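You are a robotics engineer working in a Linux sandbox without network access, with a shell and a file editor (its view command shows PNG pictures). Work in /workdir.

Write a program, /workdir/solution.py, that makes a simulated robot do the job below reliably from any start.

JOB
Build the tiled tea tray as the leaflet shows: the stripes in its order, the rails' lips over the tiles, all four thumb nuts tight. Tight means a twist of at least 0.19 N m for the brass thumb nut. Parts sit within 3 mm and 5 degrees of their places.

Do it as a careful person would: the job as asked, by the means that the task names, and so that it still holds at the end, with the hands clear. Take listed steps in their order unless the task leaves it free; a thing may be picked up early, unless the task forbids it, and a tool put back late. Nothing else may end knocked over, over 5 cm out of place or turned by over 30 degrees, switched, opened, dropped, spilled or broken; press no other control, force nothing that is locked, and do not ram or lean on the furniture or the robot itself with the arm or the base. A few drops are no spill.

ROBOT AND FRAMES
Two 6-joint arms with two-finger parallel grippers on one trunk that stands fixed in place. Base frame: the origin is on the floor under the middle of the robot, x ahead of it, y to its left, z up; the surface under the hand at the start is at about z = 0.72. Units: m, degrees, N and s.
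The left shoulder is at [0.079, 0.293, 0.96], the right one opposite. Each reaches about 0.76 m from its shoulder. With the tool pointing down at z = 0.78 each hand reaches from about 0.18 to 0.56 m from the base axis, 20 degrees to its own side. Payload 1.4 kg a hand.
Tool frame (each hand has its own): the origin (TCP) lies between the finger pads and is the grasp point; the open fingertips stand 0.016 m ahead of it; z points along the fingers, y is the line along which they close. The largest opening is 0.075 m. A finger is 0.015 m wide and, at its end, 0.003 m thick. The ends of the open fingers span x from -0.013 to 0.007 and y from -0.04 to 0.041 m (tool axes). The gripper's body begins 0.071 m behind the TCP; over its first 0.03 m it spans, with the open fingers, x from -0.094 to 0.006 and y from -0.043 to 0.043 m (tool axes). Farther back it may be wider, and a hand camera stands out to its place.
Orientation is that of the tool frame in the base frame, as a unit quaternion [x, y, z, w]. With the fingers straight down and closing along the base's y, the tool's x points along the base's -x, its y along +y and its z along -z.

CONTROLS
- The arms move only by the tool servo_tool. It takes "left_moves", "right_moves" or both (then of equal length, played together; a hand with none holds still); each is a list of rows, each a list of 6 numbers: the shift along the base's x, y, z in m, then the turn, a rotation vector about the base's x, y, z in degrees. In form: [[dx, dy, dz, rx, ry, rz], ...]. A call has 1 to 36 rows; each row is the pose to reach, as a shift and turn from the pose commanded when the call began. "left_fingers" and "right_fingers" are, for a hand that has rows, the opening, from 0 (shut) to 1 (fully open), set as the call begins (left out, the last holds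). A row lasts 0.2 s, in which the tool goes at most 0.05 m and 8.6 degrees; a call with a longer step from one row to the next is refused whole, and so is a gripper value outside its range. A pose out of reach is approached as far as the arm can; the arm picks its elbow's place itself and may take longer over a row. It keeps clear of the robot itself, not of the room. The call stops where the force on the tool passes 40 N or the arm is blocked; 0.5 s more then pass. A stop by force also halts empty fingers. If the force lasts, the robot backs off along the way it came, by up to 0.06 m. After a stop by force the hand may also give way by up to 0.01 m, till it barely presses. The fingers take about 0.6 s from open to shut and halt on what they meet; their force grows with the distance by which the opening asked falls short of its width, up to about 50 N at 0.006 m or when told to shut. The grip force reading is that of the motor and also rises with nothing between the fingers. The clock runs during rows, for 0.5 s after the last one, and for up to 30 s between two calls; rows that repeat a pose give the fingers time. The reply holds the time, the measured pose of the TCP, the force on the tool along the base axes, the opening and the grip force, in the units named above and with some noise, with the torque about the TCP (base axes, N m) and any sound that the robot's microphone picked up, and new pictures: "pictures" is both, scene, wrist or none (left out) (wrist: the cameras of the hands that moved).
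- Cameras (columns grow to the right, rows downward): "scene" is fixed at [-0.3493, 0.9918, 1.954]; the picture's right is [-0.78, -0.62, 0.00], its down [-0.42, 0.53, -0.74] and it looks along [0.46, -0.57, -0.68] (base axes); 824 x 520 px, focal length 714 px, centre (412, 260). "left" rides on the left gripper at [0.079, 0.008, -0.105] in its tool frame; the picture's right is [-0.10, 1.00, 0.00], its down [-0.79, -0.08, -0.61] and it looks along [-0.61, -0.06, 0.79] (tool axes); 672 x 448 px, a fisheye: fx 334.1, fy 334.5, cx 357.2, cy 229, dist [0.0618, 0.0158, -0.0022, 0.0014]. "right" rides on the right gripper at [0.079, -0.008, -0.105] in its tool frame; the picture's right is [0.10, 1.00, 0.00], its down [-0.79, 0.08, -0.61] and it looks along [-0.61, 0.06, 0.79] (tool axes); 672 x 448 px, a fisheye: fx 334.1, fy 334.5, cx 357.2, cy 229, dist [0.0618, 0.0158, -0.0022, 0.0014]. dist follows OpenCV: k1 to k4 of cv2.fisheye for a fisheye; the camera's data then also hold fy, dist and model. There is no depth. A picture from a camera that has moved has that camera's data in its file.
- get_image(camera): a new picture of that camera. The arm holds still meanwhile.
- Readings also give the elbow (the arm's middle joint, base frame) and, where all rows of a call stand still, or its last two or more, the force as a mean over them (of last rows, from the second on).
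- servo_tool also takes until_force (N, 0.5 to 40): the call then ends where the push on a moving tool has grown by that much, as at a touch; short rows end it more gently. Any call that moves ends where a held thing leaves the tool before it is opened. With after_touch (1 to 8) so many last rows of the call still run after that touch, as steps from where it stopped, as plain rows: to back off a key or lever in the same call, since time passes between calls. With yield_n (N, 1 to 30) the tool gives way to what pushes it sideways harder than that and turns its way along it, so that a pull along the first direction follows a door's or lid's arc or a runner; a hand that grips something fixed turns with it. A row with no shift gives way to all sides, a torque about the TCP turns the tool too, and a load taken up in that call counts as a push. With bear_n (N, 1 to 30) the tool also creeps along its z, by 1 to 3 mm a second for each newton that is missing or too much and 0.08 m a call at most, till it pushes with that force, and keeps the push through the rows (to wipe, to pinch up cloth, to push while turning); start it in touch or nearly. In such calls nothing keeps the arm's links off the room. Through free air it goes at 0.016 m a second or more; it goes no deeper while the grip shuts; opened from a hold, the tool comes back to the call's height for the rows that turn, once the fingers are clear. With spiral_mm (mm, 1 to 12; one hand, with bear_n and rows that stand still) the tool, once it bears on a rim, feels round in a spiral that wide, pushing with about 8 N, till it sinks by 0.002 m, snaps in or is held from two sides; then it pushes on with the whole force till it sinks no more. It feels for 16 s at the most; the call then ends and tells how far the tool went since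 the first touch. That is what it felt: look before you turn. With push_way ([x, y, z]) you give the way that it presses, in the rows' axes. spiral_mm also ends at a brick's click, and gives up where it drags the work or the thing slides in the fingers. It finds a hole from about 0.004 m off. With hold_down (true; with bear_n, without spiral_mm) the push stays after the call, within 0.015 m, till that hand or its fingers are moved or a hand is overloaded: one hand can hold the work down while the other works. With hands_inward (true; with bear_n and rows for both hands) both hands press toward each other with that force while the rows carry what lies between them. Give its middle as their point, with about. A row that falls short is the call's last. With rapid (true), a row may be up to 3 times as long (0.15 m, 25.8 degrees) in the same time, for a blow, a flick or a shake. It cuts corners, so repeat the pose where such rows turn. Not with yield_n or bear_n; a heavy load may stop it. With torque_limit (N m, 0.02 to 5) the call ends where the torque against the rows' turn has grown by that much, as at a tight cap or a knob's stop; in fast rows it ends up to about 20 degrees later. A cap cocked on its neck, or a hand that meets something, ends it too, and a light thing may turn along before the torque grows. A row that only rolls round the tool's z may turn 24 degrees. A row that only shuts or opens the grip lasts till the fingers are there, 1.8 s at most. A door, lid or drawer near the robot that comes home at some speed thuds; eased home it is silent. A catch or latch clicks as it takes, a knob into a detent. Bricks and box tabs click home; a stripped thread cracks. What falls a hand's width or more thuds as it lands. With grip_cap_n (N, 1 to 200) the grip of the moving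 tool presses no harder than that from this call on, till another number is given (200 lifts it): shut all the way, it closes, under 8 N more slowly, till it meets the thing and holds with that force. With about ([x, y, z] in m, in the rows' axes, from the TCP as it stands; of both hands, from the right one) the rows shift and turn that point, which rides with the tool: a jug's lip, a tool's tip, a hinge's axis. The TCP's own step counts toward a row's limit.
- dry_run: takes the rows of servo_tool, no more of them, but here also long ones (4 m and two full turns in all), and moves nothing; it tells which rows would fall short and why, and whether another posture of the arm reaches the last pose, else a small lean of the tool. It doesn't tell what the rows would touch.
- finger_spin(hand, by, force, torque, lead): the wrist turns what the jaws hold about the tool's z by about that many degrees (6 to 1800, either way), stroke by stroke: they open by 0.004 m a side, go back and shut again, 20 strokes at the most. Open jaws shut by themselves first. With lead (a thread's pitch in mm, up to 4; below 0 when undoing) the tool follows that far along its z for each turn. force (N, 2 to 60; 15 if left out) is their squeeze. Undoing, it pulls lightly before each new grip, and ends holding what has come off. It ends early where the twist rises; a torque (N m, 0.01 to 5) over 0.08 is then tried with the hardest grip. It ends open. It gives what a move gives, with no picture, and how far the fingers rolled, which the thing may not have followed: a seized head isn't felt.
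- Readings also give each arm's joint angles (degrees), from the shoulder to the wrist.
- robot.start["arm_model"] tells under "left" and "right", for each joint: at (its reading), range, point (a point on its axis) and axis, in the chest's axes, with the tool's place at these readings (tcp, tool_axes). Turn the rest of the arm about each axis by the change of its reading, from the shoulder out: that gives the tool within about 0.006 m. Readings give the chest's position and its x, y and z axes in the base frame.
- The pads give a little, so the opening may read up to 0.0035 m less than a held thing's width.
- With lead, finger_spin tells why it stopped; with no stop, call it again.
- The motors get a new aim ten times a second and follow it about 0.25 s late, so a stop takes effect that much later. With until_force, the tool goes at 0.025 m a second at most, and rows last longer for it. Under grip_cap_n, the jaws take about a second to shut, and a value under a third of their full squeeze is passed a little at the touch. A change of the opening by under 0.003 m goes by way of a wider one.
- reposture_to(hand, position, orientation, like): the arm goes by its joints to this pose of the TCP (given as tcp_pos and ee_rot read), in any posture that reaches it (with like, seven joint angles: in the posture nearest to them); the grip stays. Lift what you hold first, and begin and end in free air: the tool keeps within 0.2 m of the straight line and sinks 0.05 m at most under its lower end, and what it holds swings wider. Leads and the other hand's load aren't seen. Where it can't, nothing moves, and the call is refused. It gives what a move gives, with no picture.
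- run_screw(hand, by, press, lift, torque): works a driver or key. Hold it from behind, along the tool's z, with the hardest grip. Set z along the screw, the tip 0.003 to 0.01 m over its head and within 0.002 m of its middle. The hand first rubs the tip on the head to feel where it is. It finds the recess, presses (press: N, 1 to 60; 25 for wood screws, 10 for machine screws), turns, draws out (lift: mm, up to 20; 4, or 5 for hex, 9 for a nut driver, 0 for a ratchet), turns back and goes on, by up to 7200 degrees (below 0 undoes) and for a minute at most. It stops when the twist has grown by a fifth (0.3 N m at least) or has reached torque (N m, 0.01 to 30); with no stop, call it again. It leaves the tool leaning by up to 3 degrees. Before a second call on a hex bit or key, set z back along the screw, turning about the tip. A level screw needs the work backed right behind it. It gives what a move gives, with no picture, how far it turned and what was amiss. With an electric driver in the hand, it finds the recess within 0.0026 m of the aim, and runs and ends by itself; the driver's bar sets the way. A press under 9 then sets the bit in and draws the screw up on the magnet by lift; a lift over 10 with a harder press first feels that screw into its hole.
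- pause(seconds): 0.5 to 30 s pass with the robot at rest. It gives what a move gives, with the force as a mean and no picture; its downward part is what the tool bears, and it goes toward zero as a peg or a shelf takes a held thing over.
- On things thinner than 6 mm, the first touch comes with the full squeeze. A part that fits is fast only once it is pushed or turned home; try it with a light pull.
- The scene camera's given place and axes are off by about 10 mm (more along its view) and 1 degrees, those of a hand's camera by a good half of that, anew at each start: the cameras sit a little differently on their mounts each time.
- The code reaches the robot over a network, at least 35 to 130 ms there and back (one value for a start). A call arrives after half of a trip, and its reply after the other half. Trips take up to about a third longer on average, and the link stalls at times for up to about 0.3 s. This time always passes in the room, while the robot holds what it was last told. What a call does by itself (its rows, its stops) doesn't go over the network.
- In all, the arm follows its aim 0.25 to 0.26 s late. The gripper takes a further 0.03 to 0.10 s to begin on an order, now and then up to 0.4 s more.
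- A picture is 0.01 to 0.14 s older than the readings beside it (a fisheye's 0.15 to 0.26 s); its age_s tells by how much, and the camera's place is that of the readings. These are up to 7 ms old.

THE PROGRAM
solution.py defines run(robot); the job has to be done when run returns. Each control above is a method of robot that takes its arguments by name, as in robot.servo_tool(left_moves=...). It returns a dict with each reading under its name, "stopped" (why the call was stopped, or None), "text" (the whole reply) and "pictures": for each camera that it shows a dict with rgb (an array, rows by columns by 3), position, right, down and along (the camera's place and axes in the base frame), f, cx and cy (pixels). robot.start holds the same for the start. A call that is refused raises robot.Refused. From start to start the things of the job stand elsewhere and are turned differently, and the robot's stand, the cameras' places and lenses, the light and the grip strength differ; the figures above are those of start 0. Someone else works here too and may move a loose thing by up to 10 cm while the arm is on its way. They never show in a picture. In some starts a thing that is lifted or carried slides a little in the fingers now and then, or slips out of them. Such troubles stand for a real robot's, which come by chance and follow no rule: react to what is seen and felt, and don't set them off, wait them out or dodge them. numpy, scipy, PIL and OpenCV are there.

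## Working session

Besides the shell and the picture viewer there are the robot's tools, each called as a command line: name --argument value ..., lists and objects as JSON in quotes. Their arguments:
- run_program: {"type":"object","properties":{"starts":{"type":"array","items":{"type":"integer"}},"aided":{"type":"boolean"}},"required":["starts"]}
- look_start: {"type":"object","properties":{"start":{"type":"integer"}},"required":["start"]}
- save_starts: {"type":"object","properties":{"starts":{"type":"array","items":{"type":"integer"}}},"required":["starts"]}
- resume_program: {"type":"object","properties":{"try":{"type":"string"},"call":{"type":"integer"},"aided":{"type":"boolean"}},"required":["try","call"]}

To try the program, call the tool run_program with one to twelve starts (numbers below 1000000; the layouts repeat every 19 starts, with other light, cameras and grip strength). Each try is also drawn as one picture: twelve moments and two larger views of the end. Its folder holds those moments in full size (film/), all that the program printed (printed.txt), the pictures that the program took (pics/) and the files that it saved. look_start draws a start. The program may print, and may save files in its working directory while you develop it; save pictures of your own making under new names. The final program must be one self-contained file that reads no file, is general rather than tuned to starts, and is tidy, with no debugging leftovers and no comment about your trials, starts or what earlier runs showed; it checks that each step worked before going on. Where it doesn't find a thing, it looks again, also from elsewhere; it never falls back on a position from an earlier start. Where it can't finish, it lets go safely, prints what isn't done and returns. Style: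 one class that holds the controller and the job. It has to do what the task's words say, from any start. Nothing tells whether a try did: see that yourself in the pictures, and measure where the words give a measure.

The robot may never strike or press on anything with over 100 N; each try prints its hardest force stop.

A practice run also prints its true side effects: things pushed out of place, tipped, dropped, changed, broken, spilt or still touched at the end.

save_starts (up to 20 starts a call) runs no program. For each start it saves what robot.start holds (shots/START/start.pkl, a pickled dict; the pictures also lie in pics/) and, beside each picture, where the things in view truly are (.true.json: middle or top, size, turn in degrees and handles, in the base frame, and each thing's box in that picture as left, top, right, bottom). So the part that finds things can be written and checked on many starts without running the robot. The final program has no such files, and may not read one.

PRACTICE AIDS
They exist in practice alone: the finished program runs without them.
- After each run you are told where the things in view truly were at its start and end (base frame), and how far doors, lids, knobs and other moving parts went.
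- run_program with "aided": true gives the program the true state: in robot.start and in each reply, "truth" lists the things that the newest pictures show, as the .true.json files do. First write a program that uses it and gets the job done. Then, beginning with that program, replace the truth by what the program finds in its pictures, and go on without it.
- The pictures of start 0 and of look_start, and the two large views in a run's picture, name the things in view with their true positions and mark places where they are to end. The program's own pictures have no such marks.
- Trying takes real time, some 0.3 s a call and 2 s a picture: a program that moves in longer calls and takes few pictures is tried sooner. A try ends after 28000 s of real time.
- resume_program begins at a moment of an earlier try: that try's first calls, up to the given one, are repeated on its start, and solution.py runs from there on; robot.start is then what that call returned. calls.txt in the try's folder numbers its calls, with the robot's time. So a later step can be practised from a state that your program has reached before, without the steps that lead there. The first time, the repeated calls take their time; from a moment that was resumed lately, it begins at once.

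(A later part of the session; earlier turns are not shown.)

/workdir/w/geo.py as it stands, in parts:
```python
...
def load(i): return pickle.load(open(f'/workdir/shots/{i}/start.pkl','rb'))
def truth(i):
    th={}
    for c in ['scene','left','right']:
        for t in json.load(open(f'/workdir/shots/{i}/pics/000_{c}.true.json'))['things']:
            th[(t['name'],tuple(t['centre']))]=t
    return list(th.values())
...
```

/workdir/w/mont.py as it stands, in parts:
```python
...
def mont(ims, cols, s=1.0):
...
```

```bash
cd /workdir/w; cat geo.py mont.py kin.py fing.py; cat layouts.txt | head -60
```

```text
import numpy as np, cv2, pickle, json
def load(i): return pickle.load(open(f'/workdir/shots/{i}/start.pkl','rb'))
def truth(i):
    th={}
    for c in ['scene','left','right']:
        for t in json.load(open(f'/workdir/shots/{i}/pics/000_{c}.true.json'))['things']:
            th[(t['name'],tuple(t['centre']))]=t
    return list(th.values())
def proj(p,P):
    R=np.array([p['right'],p['down'],p['along']]); q=(np.asarray(P)-p['position'])@R.T
    if p.get('model')=='fisheye':
        r=np.hypot(q[...,0],q[...,1]); th=np.arctan2(r,q[...,2]); k=p['dist']; t2=th*th
        td=th*(1+t2*(k[0]+t2*(k[1]+t2*(k[2]+t2*k[3])))); s=td/np.maximum(r,1e-9)
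        return np.stack([p['f']*q[...,0]*s+p['cx'],p['fy']*q[...,1]*s+p['cy']],-1)
    return np.stack([p['f']*q[...,0]/q[...,2]+p['cx'],p['f']*q[...,1]/q[...,2]+p['cy']],-1)
def warp(p,o,ex,ey,nx,ny):
    X,Y=np.meshgrid(np.arange(nx),np.arange(ny))
    P=np.asarray(o)+X[...,None]*np.asarray(ex)+Y[...,None]*np.asarray(ey)
    uv=proj(p,P).astype(np.float32)
    return cv2.remap(p['rgb'],uv[...,0],uv[...,1],cv2.INTER_CUBIC)
import cv2, numpy as np, sys
def mont(ims, cols, s=1.0):
    ims=[cv2.resize(i,None,fx=s,fy=s,interpolation=cv2.INTER_AREA if s<1 else cv2.INTER_CUBIC) for i in ims]
    h=max(i.shape[0] for i in ims); w=max(i.shape[1] for i in ims)
    rows=(len(ims)+cols-1)//cols
    o=np.zeros((rows*h,cols*w,3),np.uint8)
    for k,i in enumerate(ims):
        o[k//cols*h:k//cols*h+i.shape[0],k%cols*w:k%cols*w+i.shape[1]]=i
    return o
from ba import *
IDX=[0,1,3,4,5,6]
class Kin:
    def __init__(s,m,chest=(0,0,.96)):
        s.at=np.radians(m['at'])[IDX]; s.pt=np.array(m['point'])[IDX]+chest; a=np.array(m['axis'])[IDX]; s.ax=a/np.linalg.norm(a,axis=1,keepdims=True)
        s.T0=np.eye(4); s.T0[:3,3]=np.array(m['tcp'])+chest; U,_,V=np.linalg.svd(np.array(m['tool_axes']).T); s.T0[:3,:3]=U@V
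    def fk(s,q,full=False):
        T=np.eye(4); A=[];P=[]
        for a,p,d in zip(s.ax,s.pt,q-s.at):
            A.append(T[:3,:3]@a); P.append(T[:3,:3]@p+T[:3,3])
            R=cv2.Rodrigues(a*d)[0]; E=np.eye(4); E[:3,:3]=R; E[:3,3]=p-R@p; T=T@E
        return (T@s.T0,np.array(A),np.array(P)) if full else T@s.T0
    def grav(s,q):
        T,A,P=s.fk(q,True); ms=[(1.3,(P[1]+P[2])/2,1),(1.0,(P[2]+P[3])/2,2),(.4,P[4],3),(.7,T[:3,3]-T[:3,2]*.11,5),(.1,T[:3,3]+T[:3,:3]@[.07,0,-.11],5)]
        return np.array([sum(m*9.81*A[j]@np.cross(c-P[j],[0,0,-1]) for m,c,k in ms if k>=j) for j in range(6)])
def camT(p):
    T=np.eye(4); T[:3,:3]=np.array([p['right'],p['down'],p['along']]).T; T[:3,3]=p['position']; return T
def setcam(p,T):
    q=dict(p); q['right'],q['down'],q['along']=T[:3,:3].T; q['position']=T[:3,3]; return q
def se3(x):
    T=np.eye(4); T[:3,:3]=cv2.Rodrigues(np.array(x[3:6],float))[0]; T[:3,3]=x[:3]; return T
from kin import *
np.set_printoptions(suppress=True,precision=2,linewidth=170)
# nominal mount from readings
M0={}
for h in('left','right'):
    Ms=[]
    for s in range(19):
        d=load(s); T=np.eye(4); T[:3,:3]=Rot.from_quat(d[h+'_ee_rot']).as_matrix(); T[:3,3]=d[h+'_tcp_pos']; Ms.append(np.linalg.inv(T)@camT(ortho(d['pictures'][h])))
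    Ms=np.array(Ms); M=Ms.mean(0); U,_,V_=np.linalg.svd(M[:3,:3]); M[:3,:3]=U@V_; M0[h]=M
    print(h,M[:3,3]*1000,Ms[:,:3,3].std(0)*1000,M[:3,:3].round(4).tolist())
views=[]
for s in(0,6,7,13):
    L=pickle.load(open(f'runs/004_start{s}/log.pkl','rb'))
    for h in('left','right'):
        for k in range(3):
            R=[r for r in L if r['hand']==h and r['tag'][0]!='n' and int(r['tag'][len(h):])%3==k]
            im=np.mean([r['pictures'][h]['rgb'].astype(np.float32) for r in R],0)
            views.append(dict(s=s,h=h,gap=np.mean([r[h+'_finger_gap'] for r in R]),im=im,p=R[0]['pictures'][h]))
print([round(v['gap']*1000,1) for v in views])
ZS=np.array([.016,.012,.008,.004,0,-.005,-.01,-.02,-.03,-.04,-.05])
g0=np.r_[np.array([2,3,4,5,6.5,8,10,14,18,22,24])*1e-3,  # thickness
 np.array([-5,-8,-11,-14,-17,-21,-26,-35,-44,-53,-62])*1e-3, 0,0,0]
def curves(g,gap,camy):
    P=[];T=[];nm=[]
    for s in(1,-1):
        z=np.linspace(.0145,-.048,40); t=np.interp(-z,-ZS,g[:11]); c=np.c_[.006+g[22]*(.016-z),s*(gap/2+t),z]; P.append(c); T.append(np.gradient(c,axis=0)); nm+=['out']*40
        if gap>.06:
            c=np.c_[np.interp(-z,-ZS,g[11:22]),s*(gap/2+g[23]+g[24]*(.016-z)),z]; P.append(c[:34]); T.append(np.gradient(c,axis=0)[:34]); nm+=['in']*34
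            c=np.c_[np.linspace(.004,-.002,5),np.full(5,s*gap/2),np.full(5,.016)]; P.append(c); T.append(np.gradient(c,axis=0)); nm+=['foot']*5
        c=np.c_[np.full(4,.006),s*(gap/2+np.linspace(.0007,.0013,4)),np.full(4,.016)]; P.append(c); T.append(np.gradient(c,axis=0)); nm+=['tip']*4
    T=np.vstack(T); return np.vstack(P),T/np.linalg.norm(T,axis=1,keepdims=True),np.array(nm)
def cam(v,x): return setcam(v['p'],se3(np.r_[x[:3],0,0,0])@M0[v['h']]@se3(np.r_[0,0,0,x[3:]]))
X={}
for v in views:
    v['F']=cv2.GaussianBlur(v['im'],(0,0),.7)/40
    if v['gap']>.06:
        a=cv2.GaussianBlur(v['im'].sum(2),(0,0),1); m=(a<np.percentile(a[300:360,150:560],25)*1.7+10).astype(np.uint8); m[:140]=0
        m=cv2.morphologyEx(m,cv2.MORPH_OPEN,np.ones((3,3))); n,l=cv2.connectedComponents(m); m=l==np.bincount(l[m>0]).argmax()
        tips=[]
        for a,b in((220,365),(365,520)):
            ys,xs=np.nonzero(m[:,a:b]); k=ys<=ys.min()+1; tips.append([xs[k].mean()+a,ys.min()])
        P=np.array([[.006,-.0385,.016],[.006,.0385,.016]]); sg=np.array([.01]*3+[.01]*3)
        X[v['s'],v['h']]=least_squares(lambda x:np.r_[(proj(cam(v,x),P)-tips).ravel(),x/sg],np.zeros(6),x_scale=sg).x
keys=list(X); g=g0.copy(); Z=np.zeros((448,672),np.float32)
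for rng in(10,8,5,3,2,2):
    obs=[]
    for v in views:
        c=cam(v,X[v['s'],v['h']]); P,T,nm=curves(g,v['gap'],0); obs.append(match(v['F'],c,P,T,rng,Z))
    def res(a):
        gg=a[:25]; xs=dict(zip(keys,a[25:].reshape(-1,6)))
        return np.concatenate([((proj(cam(v,xs[v['s'],v['h']]),curves(gg,v['gap'],0)[0])-m)*n).sum(1)[ok] for v,(m,n,ok) in zip(views,obs)]+[(gg-g0)/np.r_[[.01]*22,.02,.001,.02]]+[x/np.r_[[.02]*3,[.01]*3] for x in xs.values()])
    a=least_squares(res,np.r_[g,np.ravel([X[k] for k in keys])],loss='cauchy',f_scale=rng/4,x_scale=.001,max_nfev=8); g=a.x[:25]; X=dict(zip(keys,a.x[25:].reshape(-1,6))); print(rng,np.median(abs(a.fun)))
print(g[:11]*1e3,g[11:22]*1e3,g[22:]*1e3)
for k,x in X.items(): print(k,x[:3]*1e3,np.degrees(x[3:]),'in cam axes',M0[k[1]][:3,:3].T@x[:3]*1e3)
pickle.dump((M0,g,X),open('w/fing.pkl','wb'))
ims=[]
for v in views[6:9]+views[15:18]:
    im=(255*np.clip(v['im'][...,::-1]/160,0,1)**.6).astype(np.uint8); im=cv2.resize(im,None,fx=2,fy=2,interpolation=cv2.INTER_CUBIC)
    for u in proj(cam(v,X[v['s'],v['h']]),curves(g,v['gap'],0)[0]): cv2.circle(im,tuple(np.round((u*2+.5)*16).astype(int)),12,(0,0,255),-1,cv2.LINE_AA,4)
    ims.append(im[340:700,440:1000])
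cv2.imwrite('w/a.png',mont(ims,3))
--- 0
   handle bar [0.55, -0.403, 0.749] [0.023, 0.188, 0.041] -90.0 0 [0.728, 0.769]
   long rail [0.48, -0.338, 0.735] [0.33, 0.028, 0.014] 0.0 0 [0.728, 0.742]
   long rail [0.48, -0.28, 0.735] [0.33, 0.028, 0.014] 0.0 0 [0.728, 0.742]
   narrow black tile [0.378, 0.353, 0.733] [0.016, 0.14, 0.01] -89.0 0 [0.728, 0.738]
   narrow black tile [0.381, 0.193, 0.733] [0.016, 0.14, 0.01] -89.0 0 [0.728, 0.738]
   narrow black tile [0.536, 0.275, 0.733] [0.016, 0.14, 0.01] -89.0 0 [0.728, 0.738]
   narrow grey tile [0.38, 0.226, 0.733] [0.016, 0.14, 0.01] -89.0 0 [0.728, 0.738]
   narrow grey tile [0.534, 0.355, 0.733] [0.016, 0.14, 0.01] -89.0 0 [0.728, 0.738]
   narrow grey tile [0.6, 0.121, 0.731] [0.016, 0.14, 0.01] -112.0 10 [0.72, 0.742]
   walnut base board [0.42, -0.06, 0.746] [0.33, 0.188, 0.052] -90.0 0 [0.72, 0.772]
   wide beige tile [0.38, 0.266, 0.733] [0.03, 0.14, 0.01] -89.0 0 [0.728, 0.738]
   wide beige tile [0.662, 0.246, 0.725] [0.03, 0.14, 0.01] -5.0 0 [0.72, 0.73]
   wide white tile [0.379, 0.313, 0.733] [0.03, 0.14, 0.01] -89.0 0 [0.728, 0.738]
   wide white tile [0.382, 0.153, 0.733] [0.03, 0.14, 0.01] -89.0 0 [0.728, 0.738]
   wide white tile [0.535, 0.315, 0.733] [0.03, 0.14, 0.01] -89.0 0 [0.728, 0.738]
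   wide white tile [0.537, 0.188, 0.733] [0.03, 0.14, 0.01] -89.0 0 [0.728, 0.738]
--- 1
   handle bar [0.21, -0.709, 0.749] [0.023, 0.188, 0.041] -135.0 0 [0.728, 0.769]
   long rail [0.207, -0.614, 0.735] [0.33, 0.028, 0.014] -45.0 0 [0.728, 0.742]
   long rail [0.248, -0.573, 0.735] [0.33, 0.028, 0.014] -45.0 0 [0.728, 0.742]
   narrow black tile [0.517, -0.165, 0.733] [0.016, 0.14, 0.01] -135.0 0 [0.728, 0.738]
   narrow black tile [0.63, -0.052, 0.733] [0.016, 0.14, 0.01] -135.0 0 [0.728, 0.738]
   narrow black tile [0.684, -0.219, 0.733] [0.016, 0.14, 0.01] -135.0 0 [0.728, 0.738]
   narrow grey tile [0.538, -0.383, 0.725] [0.016, 0.14, 0.01] 148.0 0 [0.72, 0.73]
   narrow grey tile [0.54, -0.142, 0.733] [0.016, 0.14, 0.01] -135.0 0 [0.728, 0.738]
   narrow grey tile [0.74, -0.162, 0.733] [0.016, 0.14, 0.01] -135.0 0 [0.728, 0.738]
   walnut base board [0.361, -0.375, 0.746] [0.33, 0.188, 0.052] -135.0 0 [0.72, 0.772]
   wide beige tile [0.568, -0.113, 0.733] [0.03, 0.14, 0.01] -135.0 0 [0.728, 0.738]
   wide beige tile [0.655, -0.247, 0.733] [0.03, 0.14, 0.01] -135.0 0 [0.728, 0.738]
   wide white tile [0.488, -0.193, 0.733] [0.03, 0.14, 0.01] -135.0 0 [0.728, 0.738]
   wide white tile [0.601, -0.08, 0.733] [0.03, 0.14, 0.01] -135.0 0 [0.728, 0.738]
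   wide white tile [0.615, -0.389, 0.731] [0.03, 0.14, 0.01] 139.0 5 [0.72, 0.742]
   wide white tile [0.712, -0.19, 0.733] [0.03, 0.14, 0.01] -135.0 0 [0.728, 0.738]
--- 2
   handle bar [0.55, -0.303, 0.749] [0.023, 0.188, 0.041] -90.0 0 [0.728, 0.769]
   long rail [0.48, -0.238, 0.735] [0.33, 0.028, 0.014] 0.0 0 [0.728, 0.742]
   long rail [0.48, -0.18, 0.735] [0.33, 0.028, 0.014] 0.0 0 [0.728, 0.742]
   narrow black tile [0.367, 0.466, 0.733] [0.016, 0.14, 0.01] 90.0 0 [0.728, 0.738]
   narrow black tile [0.382, 0.299, 0.733] [0.016, 0.14, 0.01] -90.0 0 [0.728, 0.738]
   narrow black tile [0.538, 0.379, 0.733] [0.016, 0.14, 0.01] -90.0 0 [0.728, 0.738]
   narrow grey tile [0.382, 0.332, 0.733] [0.016, 0.14, 0.01] -90.0 0 [0.728, 0.738]
   narrow grey tile [0.538, 0.252, 0.733] [0.016, 0.14, 0.01] -90.0 0 [0.728, 0.738]
   narrow grey tile [0.538, 0.459, 0.733] [0.016, 0.14, 0.01] -90.0 0 [0.728, 0.738]
   walnut base board [0.424, 0.046, 0.746] [0.33, 0.188, 0.052] -87.0 0 [0.72, 0.772]
   wide beige tile [0.382, 0.372, 0.733] [0.03, 0.14, 0.01] -90.0 0 [0.728, 0.738]
   wide beige tile [0.614, 0.097, 0.725] [0.03, 0.14, 0.01] -78.0 0 [0.72, 0.73]
   wide white tile [0.382, 0.259, 0.733] [0.03, 0.14, 0.01] -90.0 0 [0.728, 0.738]
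   wide white tile [0.382, 0.419, 0.733] [0.03, 0.14, 0.01] -90.0 0 [0.728, 0.738]
   wide white tile [0.538, 0.419, 0.733] [0.03, 0.14, 0.01] -90.0 0 [0.728, 0.738]
   wide white tile [0.597, 0.324, 0.733] [0.03, 0.14, 0.01] -81.0 0 [0.728, 0.738]
--- 3
   handle bar [0.55, -0.303, 0.749] [0.023, 0.188, 0.041] -90.0 0 [0.728, 0.769]
   long rail [0.48, -0.238, 0.735] [0.33, 0.028, 0.014] 0.0 0 [0.728, 0.742]
   long rail [0.48, -0.18, 0.735] [0.33, 0.028, 0.014] 0.0 0 [0.728, 0.742]
   narrow black tile [0.382, 0.299, 0.733] [0.016, 0.14, 0.01] -90.0 0 [0.728, 0.738]
   narrow black tile [0.382, 0.459, 0.733] [0.016, 0.14, 0.01] -90.0 0 [0.728, 0.738]
   narrow black tile [0.538, 0.379, 0.733] [0.016, 0.14, 0.01] -90.0 0 [0.728, 0.738]
   narrow grey tile [0.538, 0.459, 0.733] [0.016, 0.14, 0.01] -90.0 0 [0.728, 0.738]
   narrow grey tile [0.602, 0.161, 0.725] [0.016, 0.14, 0.01] 139.0 0 [0.72, 0.73]
```

View /workdir/start0/pics/000_scene.png

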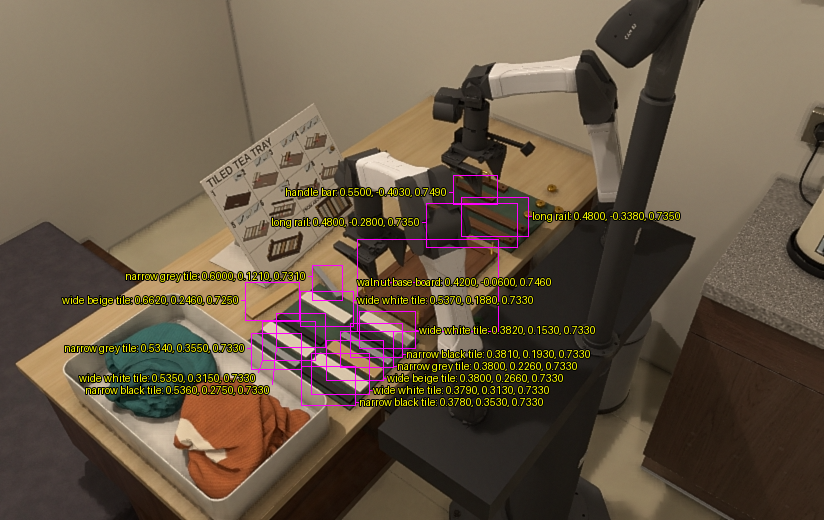

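View /workdir/runs/004_start0/film.png

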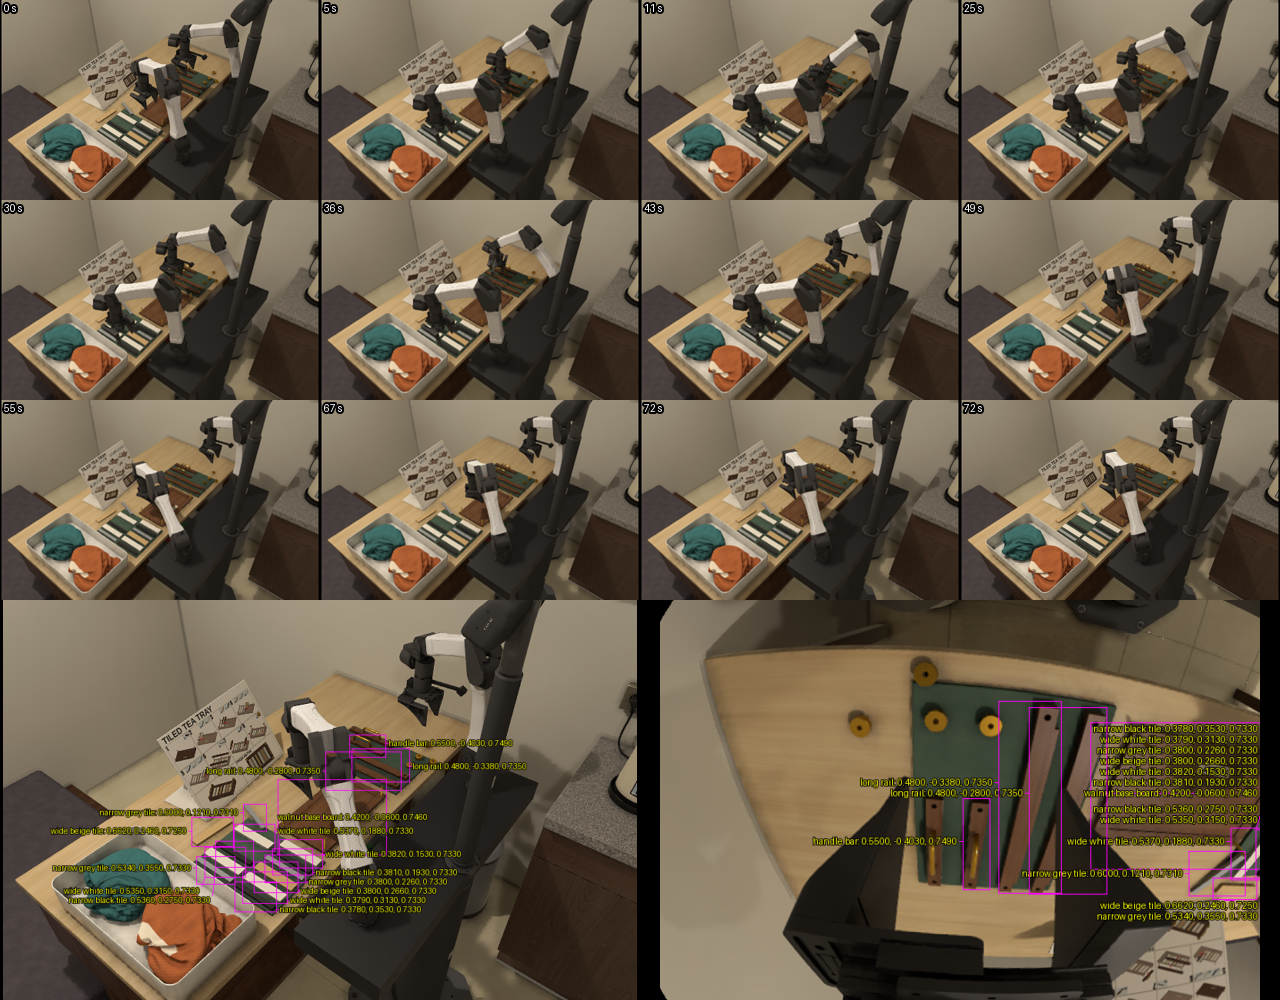

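```bash
cd /workdir; cat > w/reach.py <<'E'
from geo import *
np.set_printoptions(suppress=True,precision=3,linewidth=170)
AX={'L':np.array([.06,.3]),'R':np.array([.06,-.3])}
for i in range(19):
    T=truth(i); b=[t for t in T if 'board' in t['name']][0]; c=np.array(b['centre'][:2]); a=np.radians(b['yaw'])
    u=np.array([np.cos(a),np.sin(a)]); v=np.array([-u[1],u[0]])
    r=[t for t in T if 'rail' in t['name']]; r=max(r,key=lambda t:t['centre'][1])
    s=''
    for su,sv in((-1,-1),(-1,1),(1,-1),(1,1)):
        p=c+su*.153*u+sv*.0825*v; s+=' | L%.3f R%.3f'%(np.linalg.norm(p-AX['L']),np.linalg.norm(p-AX['R']))
    print(i,c,b['yaw'],'rail',r['centre'][:2],s)
d=load(0); print(d['arm_model']['left']); print(d['chest position'],load(1)['chest position'],load(1)['chest axes'])
E
python -c "import sys;sys.path.insert(0,'w');exec(open('w/reach.py').read())"
```

```text
0 [ 0.42 -0.06] -90.0 rail [0.48, -0.28]  | L0.346 R0.481 | L0.489 R0.592 | L0.583 R0.291 | L0.677 R0.451
1 [ 0.361 -0.375] -135.0 rail [0.248, -0.573]  | L0.618 R0.363 | L0.781 R0.468 | L0.737 R0.183 | L0.878 R0.348
2 [0.424 0.046] -87.0 rail [0.48, -0.18]  | L0.293 R0.565 | L0.449 R0.667 | L0.503 R0.346 | L0.607 R0.495
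3 [0.43  0.045] -88.0 rail [0.48, -0.18]  | L0.301 R0.570 | L0.458 R0.671 | L0.505 R0.349 | L0.611 R0.498
4 [0.37 0.04] -90.0 rail [0.43, -0.18]  | L0.251 R0.543 | L0.407 R0.630 | L0.472 R0.294 | L0.570 R0.435
5 [0.461 0.087] -94.0 rail [0.53, -0.13]  | L0.334 R0.637 | L0.498 R0.727 | L0.474 R0.391 | L0.601 R0.525
6 [ 0.37 -0.01] -90.0 rail [0.43, -0.23]  | L0.276 R0.498 | L0.423 R0.592 | L0.516 R0.266 | L0.607 R0.416
7 [0.461 0.008] -89.0 rail [0.53, -0.23]  | L0.346 R0.558 | L0.500 R0.667 | L0.550 R0.356 | L0.658 R0.511
8 [0.47 0.09] -90.0 rail [0.53, -0.13]  | L0.332 R0.634 | L0.496 R0.733 | L0.489 R0.404 | L0.612 R0.547
9 [ 0.456 -0.047] -88.0 rail [0.53, -0.28]  | L0.366 R0.507 | L0.510 R0.625 | L0.595 R0.333 | L0.694 R0.495
10 [ 0.485 -0.049] -88.0 rail [0.53, -0.28]  | L0.392 R0.524 | L0.538 R0.646 | L0.613 R0.361 | L0.716 R0.523
11 [ 0.42 -0.11] -90.0 rail [0.48, -0.33]  | L0.378 R0.441 | L0.512 R0.560 | L0.628 R0.280 | L0.716 R0.444
12 [0.42 0.04] -90.0 rail [0.48, -0.18]  | L0.297 R0.566 | L0.455 R0.662 | L0.498 R0.335 | L0.605 R0.480
13 [ 0.461 -0.012] -91.0 rail [0.53, -0.23]  | L0.358 R0.547 | L0.512 R0.655 | L0.561 R0.344 | L0.670 R0.499
14 [ 0.47 -0.01] -90.0 rail [0.53, -0.23]  | L0.363 R0.551 | L0.517 R0.662 | L0.567 R0.355 | L0.676 R0.511
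15 [ 0.461 -0.008] -96.0 rail [0.53, -0.23]  | L0.366 R0.563 | L0.525 R0.662 | L0.544 R0.337 | L0.662 R0.485
16 [ 0.476 -0.108] -90.0 rail [0.53, -0.33]  | L0.420 R0.480 | L0.560 R0.606 | L0.653 R0.336 | L0.750 R0.500
17 [ 0.469 -0.016] -87.0 rail [0.53, -0.23]  | L0.360 R0.537 | L0.509 R0.654 | L0.579 R0.358 | L0.682 R0.517
18 [0.365 0.001] -89.0 rail [0.43, -0.23]  | L0.265 R0.503 | L0.411 R0.596 | L0.506 R0.269 | L0.596 R0.418
{'at': [21.62, 21.89, 0.0, 88.03, 69.98, 90.19, 21.49], 'range': [[-148.0, 173.0], [-88.0, 118.0], [0.0, 0.0], [2.0, 175.0], [-88.0, 88.0], [2.0, 178.0], [-118.0, 118.0]], 'point': [[0.06, 0.3, -0.0409], [0.0786, 0.2926, 0.0], [0.0786, 0.2926, 0.0], [0.1701, 0.2563, 0.245], [0.4032, 0.1639, 0.2179], [0.4401, 0.1494, 0.144], [0.4035, 0.164, 0.1086]], 'axis': [[0.0, 0.0, -1.0], [0.3684, 0.9297, 0.0], [0.0, 0.0, 0.0], [0.3684, 0.9297, 0.0], [0.3684, 0.9297, 0.0], [0.9297, -0.3684, 0.0018], [-0.0029, -0.0025, 1.0]], 'slides': [False, False, False, False, False, False, False], 'tcp': [0.3598, 0.1644, -0.0225], 'tool_axes': [[-1.0, 0.0022, -0.0029], [0.0022, 1.0, 0.0025], [0.0029, 0.0025, -1.0]]}
[-0.0, 0.0, 0.9601] [0.0, -0.0001, 0.96] [[1.0, 0.0004, 0.0], [-0.0004, 1.0, 0.0], [0.0, 0.0, 1.0]]
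```

```bash
cd /workdir; cat w/ba.py; cat w/fit0.py | head -30; cat w/cal2.py
```

```text
import sys; sys.path.insert(0,'/workdir/w')
from fit0 import *
G0=dict(hf=.014,hb=.010,pu=.1415,pv=.071,su=.153,sv=.082,rs=.003,lu=.035,lv0=-.066,lv1=-.044)
def seg(a,b,step=.006,trim=.002):
    a=np.array(a,float);b=np.array(b,float);L=np.linalg.norm(b-a);n=max(2,int(L/step)); t=np.linspace(trim/L,1-trim/L,n)[:,None]
    return a+(b-a)*t,np.tile((b-a)/L,(n,1))
def board_edges(g,cam,ns=None):
    """cam in the board frame: u right, v away"""
    E=[];U,V=.165,.094
    def add(name,a,b,n,trim=.002):
        a=np.array(a,float);b=np.array(b,float);L=np.linalg.norm(b-a);t=np.linspace(trim/L,1-trim/L,n)[:,None]
        E.append((name,a+(b-a)*t,np.tile((b-a)/L,(n,1))))
    for s in(1,-1):
        add('ot',[-U,s*V,g['hf']],[U,s*V,g['hf']],50); add('ot',[s*U,-V,g['hf']],[s*U,V,g['hf']],30)
        if s*cam[1]>V+.03: add('ob',[-U,s*V,0],[U,s*V,0],50)
        if s*cam[0]>U+.03: add('ob',[s*U,-V,0],[s*U,V,0],30)
        # pocket
        if s*cam[1]<g['pv']-.06: add('pv',[-g['pu'],s*g['pv'],(g['hf']+g['hb'])/2],[g['pu'],s*g['pv'],(g['hf']+g['hb'])/2],0)
        add('seam',[s*g['pu'],g['pv'],g['hf']],[s*U,g['pv'],g['hf']],0)
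        add('lab',[s*g['lu'],g['lv0'],g['hb']],[s*g['lu'],g['lv1'],g['hb']],8)
        for t in(1,-1):
            c=np.array([s*g['su'],t*g['sv']]); d=c-cam[:2]; 
            if np.linalg.norm(d)<.05: continue
            n=np.array([-d[1],d[0]])/np.linalg.norm(d)
            for k in(1,-1): add('stud',[*(c+k*n*g['rs']),g['hf']+.003],[*(c+k*n*g['rs']),.050],8)
    for v in(g['lv0'],g['lv1']): add('lab',[-g['lu'],v,g['hb']],[g['lu'],v,g['hb']],20)
    return np.vstack([e[1] for e in E]),np.vstack([e[2] for e in E]),np.concatenate([[e[0]]*len(e[1]) for e in E])
def bframe(b):
    a=np.radians(b[2]); return np.array([[np.cos(a),-np.sin(a),0],[np.sin(a),np.cos(a),0],[0,0,1]]),np.array([b[0],b[1],.72])
def match(F,p,P,T,rng,dark):
    uv=proj(p,P); t=proj(p,P+T*1e-4)-uv; t/=np.linalg.norm(t,axis=1,keepdims=True); n=np.c_[-t[:,1],t[:,0]]
    s=np.arange(-rng-1,rng+1.01,.5)
    prof=sum(samp(F,uv[:,None]+n[:,None]*s[None,:,None]+t[:,None]*k) for k in(-1.5,0,1.5))/3
    g=np.linalg.norm(prof[:,2:]-prof[:,:-2],axis=2); s=s[1:-1]
    gw=g*np.exp(-.5*(s/rng)**2); k=np.clip(gw.argmax(1),1,len(s)-2); i=np.arange(len(P))
    a,b,c=g[i,k-1],g[i,k],g[i,k+1]; off=s[k]+.5*np.clip(.5*(a-c)/np.minimum(a-2*b+c,-1e-9),-1,1)
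    ok=(b>.05)&(uv[:,0]>4)&(uv[:,0]<667)&(uv[:,1]>4)&(uv[:,1]<443)&(samp(dark,uv)[:,0]<.1 if False else samp(dark,uv[:,None])[:,0]<.1)
    return uv+n*off[:,None],n,ok
def darkmask(p):
    a=cv2.GaussianBlur(p['rgb'].astype(np.float32),(0,0),1.5); m=((a[...,0]<1.22*a[...,1]+2)&(a[...,1]<1.1*a[...,0]+2)&(a.max(2)<70)).astype(np.uint8)
    m=cv2.morphologyEx(m,cv2.MORPH_OPEN,np.ones((5,5))); n,l=cv2.connectedComponents(m); keep=np.unique(l[-12,200:500]); m=np.isin(l,keep[keep>0])
    return cv2.dilate(m.astype(np.uint8),np.ones((11,11))).astype(np.float32)
def register(p,b,g):
    p=ortho(p); F=feat(p); dark=darkmask(p); Rb,tb=bframe(b)
    P,T,nm=board_edges(g,(p['position']-tb)@Rb); P=P@Rb.T+tb; T=T@Rb.T
    gx=cv2.Sobel(cv2.GaussianBlur(F,(0,0),1.5),-1,1,0); gy=cv2.Sobel(cv2.GaussianBlur(F,(0,0),1.5),-1,0,1)
    uv=proj(p,P); t=proj(p,P+T*1e-4)-uv; t/=np.linalg.norm(t,axis=1,keepdims=True); n=np.c_[-t[:,1],t[:,0]]
    rs=np.random.RandomState(0); best=[]
    def score(x):
        uv=proj(moved(p,x),P); ins=(uv[:,0]>0)&(uv[:,0]<671)&(uv[:,1]>0)&(uv[:,1]<447)&(samp(dark,uv[:,None])[:,0]<.1)
        v=np.linalg.norm(samp(gx,uv[:,None])[:,0]*n[:,:1]+samp(gy,uv[:,None])[:,0]*n[:,1:],axis=1)
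        return (np.minimum(v,1.2)*ins).sum()
    sg=np.array([.006]*3+[.035]*3); X=rs.randn(1500,6)*sg
    for it in range(4):
        S=np.array([score(x) for x in X]); top=X[np.argsort(-S)[:12]]; X=np.vstack([top,top[rs.randint(12,size=400)]+rs.randn(400,6)*sg*.3*.6**it])
    x=top[0]
    for rng in(6,4,3,2,2):
        m,n,ok=match(F,moved(p,x),P,T,rng,dark)
        x=least_squares(lambda x:np.r_[((proj(moved(p,x),P)-m)*n).sum(1)[ok],x/sg*.1],x,loss='cauchy',f_scale=rng/4).x
    r=((proj(moved(p,x),P)-m)*n).sum(1)[ok]
    return dict(p=p,F=F,dark=dark,x=x,b=b,rms=np.median(abs(r)),n=ok.sum())
if __name__=='__main__':
  V=[]
  for s,run in[(0,'003'),(0,'004'),(6,'004'),(7,'004'),(13,'004')]:
    bt=[t for t in truth(s) if 'board' in t['name']][0]; b=[*bt['centre'][:2],bt['yaw']]
    for r in pickle.load(open(f'runs/{run}_start{s}/log.pkl','rb')):
        if r['tag'][0]=='n' and run=='004' or (run=='003' and r['tag'] not in 'abcdeflmn'): continue
        h,p=list(r['pictures'].items())[0]; v=register(p,b,G0); v.update(s=s,h=h,tag=r['tag'],r={k:x for k,x in r.items() if k not in('pictures','truth')}); del v['F'],v['dark']; V.append(v)
  pickle.dump(V,open('w/V.pkl','wb'))
  print([round(v['rms'],2) for v in V])
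import sys; sys.path.insert(0,'/workdir/w')
from geo import *; from mont import mont
from scipy.spatial.transform import Rotation as Rot
from scipy.optimize import least_squares
def moved(p,x):
    q=dict(p); D=Rot.from_rotvec(x[3:6]).as_matrix()
    q['position']=p['position']+x[:3]
    for k in('right','down','along'): q[k]=D@p[k]
    return q
def ortho(p):
    R=np.array([p['right'],p['down'],p['along']]); U,_,V=np.linalg.svd(R); R=U@V
    q=dict(p); q['right'],q['down'],q['along']=R; return q
def feat(p):
    a=cv2.GaussianBlur(p['rgb'].astype(np.float32),(0,0),.8)
    return np.log(a+12)
def samp(img,uv):
    uv=uv.astype(np.float32); sh=uv.shape[:-1]; u=uv.reshape(-1,uv.shape[-2] if uv.ndim>2 else 1,2)
    o=cv2.remap(img,u[...,0],u[...,1],cv2.INTER_LINEAR,borderMode=cv2.BORDER_REPLICATE)
    return o.reshape(sh+o.shape[2:])
if __name__=='__main__':
  L=pickle.load(open('runs/003_start0/log.pkl','rb')); p=[r for r in L if r['tag']=='e'][0]['pictures']['right']
  im=p['rgb'][...,::-1]
  g=lambda a:(255*(a/255.)**.65).astype(np.uint8)
  cr=[im[10:110,30:160],im[235:335,110:240],im[260:360,470:600],im[70:170,542:672]]
  p=[r for r in L if r['tag']=='c'][0]['pictures']['right']; im=p['rgb'][...,::-1]
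  cr+=[im[130:230,280:410],im[105:205,160:290]]
  cv2.imwrite('w/a.png',mont([g(c) for c in cr],3,4))
  L=pickle.load(open('runs/004_start6/log.pkl','rb'))
  cv2.imwrite('w/b.png',mont([g(r['pictures']['right']['rgb'][...,::-1]) for r in L if r['tag'] in('n0','n1','n2','n3')],2))
from kin import *
np.set_printoptions(suppress=True,precision=1,linewidth=170)
V,out=pickle.load(open('w/V3.pkl','rb'))
def dif(A,B): return np.r_[(A[:3,3]-B[:3,3])/.001,cv2.Rodrigues(A[:3,:3]@B[:3,:3].T)[0].ravel()/.005]
def model(v,K,th,use):
    h=v['h']; q=np.radians(v['r'][h+'_joint angles'])[IDX]; C=camT(v['p']); tcp=np.array(v['r'][h+'_tcp_pos'])
    th=th*use
    C=K.fk(q+th[:6])@v['F0']@C
    a=q[0]*(1 if h=='right' else -1); Rz=cv2.Rodrigues(np.array([0,0,a]))[0]
    E=se3(np.r_[th[12:15]+Rz@th[18:21],th[15:18]+Rz@th[21:24]]); E[:3,3]+=tcp-E[:3,:3]@tcp
    Rt=Rot.from_quat(v['r'][h+'_ee_rot']).as_matrix()
    return E@C@se3(th[6:12])
sg=np.r_[[.04]*6,.02,.02,.02,[.06]*3,[.01]*3,[.05]*3,[.01]*3,[.05]*3]
for s,h in[(7,'right'),(13,'right'),(6,'left'),(6,'right')]:
    K=Kin(load(s)['arm_model'][h]); W=[v for v in V if v['s']==s and v['h']==h and 'T' in v and v['rms']<.45]
    for name,use in[('joint',[1]*12+[0]*12),('base',[0]*6+[1]*12+[0]*6),('plane',[0]*6+[1]*6+[0]*6+[1]*6),('all',[1]*24)]:
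        use=np.array(use); th=np.zeros(24)
        for fs in(8,3,1): th=least_squares(lambda t:np.concatenate([dif(model(v,K,t,use),v['T']) for v in W]+[t/sg*.5]),th,loss='cauchy',f_scale=fs,x_scale=sg).x
        E=np.array([dif(v['T'],model(v,K,th,use)) for v in W])*[1,1,1,.286,.286,.286]
        print(s,h,name,len(W),np.median(abs(E),0).round(2),'| j',np.degrees(th[:6]),'m',th[6:9]*1e3,np.degrees(th[9:12]),'b',th[12:15]*1e3,np.degrees(th[15:18]),'p',th[18:21]*1e3,np.degrees(th[21:24]))
        if name=='joint' and h=='right' and s!=6:
            for v,e in zip(W,E): print('     ',v['tag'].ljust(8),round(v['rms'],2),e,np.array(v['r'][h+'_joint angles'])[IDX])
```

```bash
cd /workdir; cat > w/show.py <<'E'
import sys; sys.path.insert(0,'/workdir/w')
from geo import *; from mont import mont
g=lambda a:(255*(a/255.)**.7).astype(np.uint8)
L=pickle.load(open('runs/003_start0/log.pkl','rb'))
ims=[g(list(r['pictures'].values())[0]['rgb'][...,::-1]) for r in L if r['tag'] in 'ghik']
L=pickle.load(open('runs/004_start7/log.pkl','rb'))
ims+=[g(list(r['pictures'].values())[0]['rgb'][...,::-1]) for r in L if r['tag'] in('n1','n2')]
cv2.imwrite('w/a.png',mont(ims,2))
E
python w/show.py
```

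```text
(no output)
```

View /workdir/w/a.png

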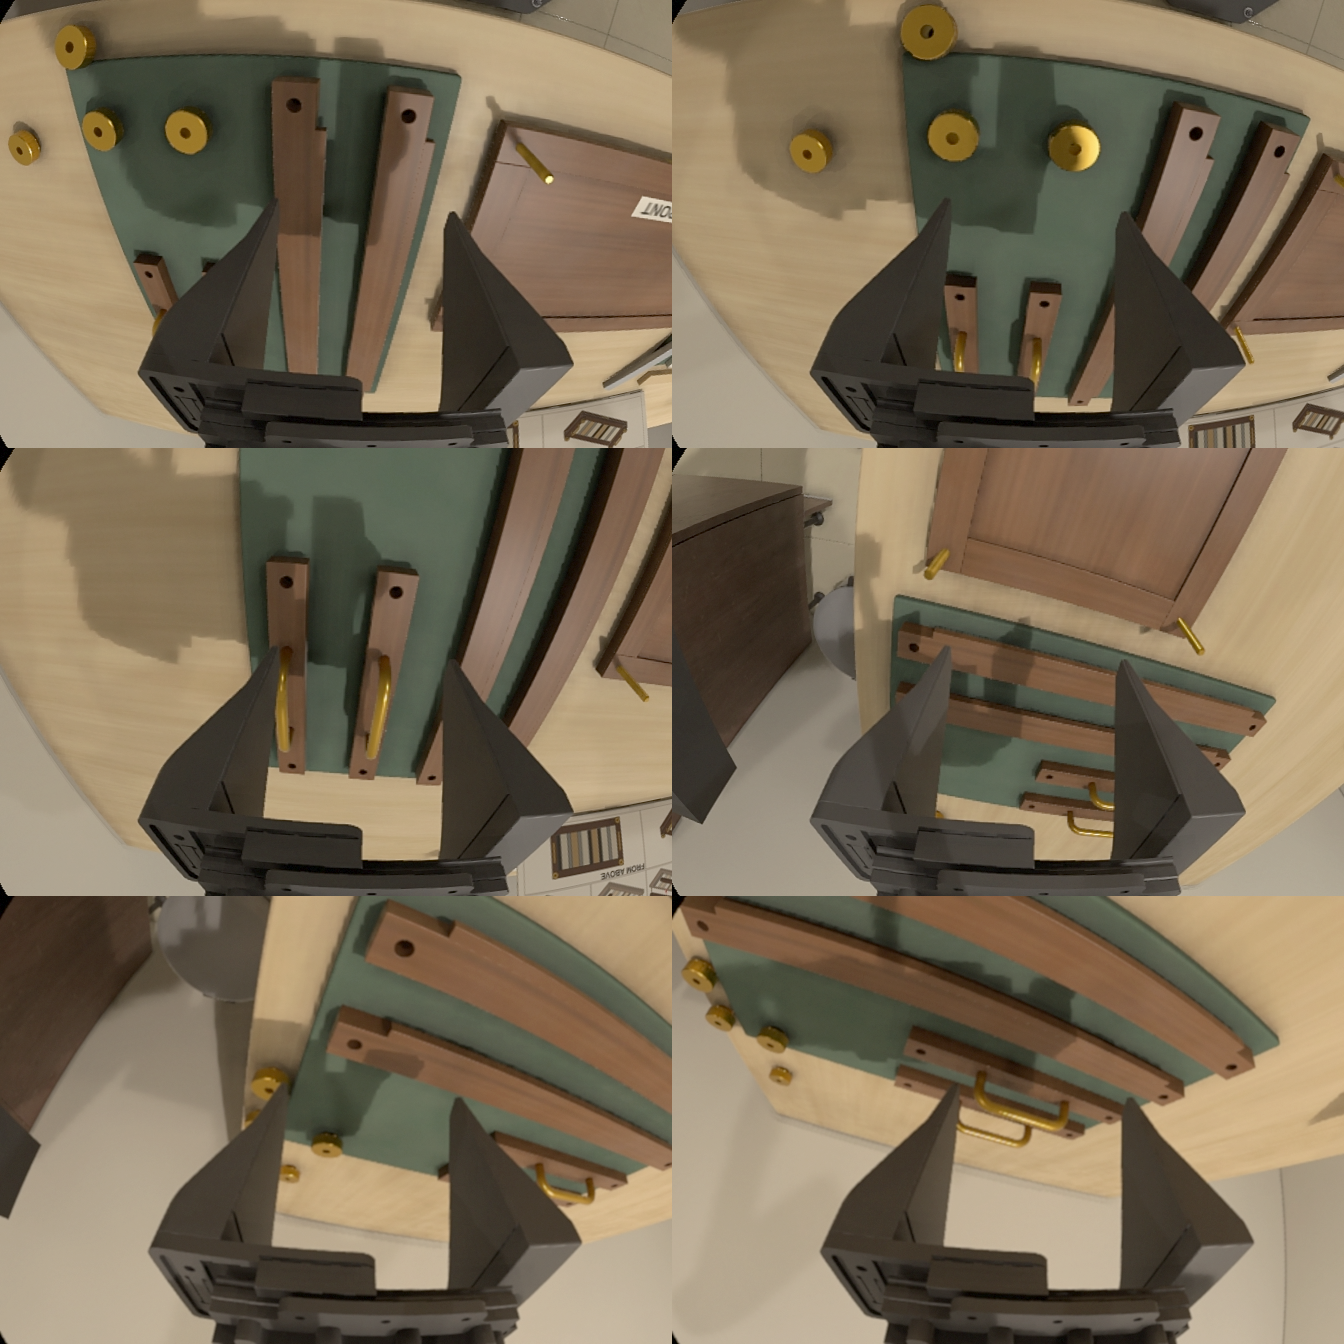

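```bash
cd /workdir; cat > w/show.py <<'E'
import sys; sys.path.insert(0,'/workdir/w')
from geo import *; from mont import mont
ims=[]
for s in (0,2,3,5,10,17):
    d=load(s); ims.append(d['pictures']['left']['rgb'][...,::-1])
cv2.imwrite('w/a.png',mont(ims,2))
E
python w/show.py
```

```text
(no output)
```

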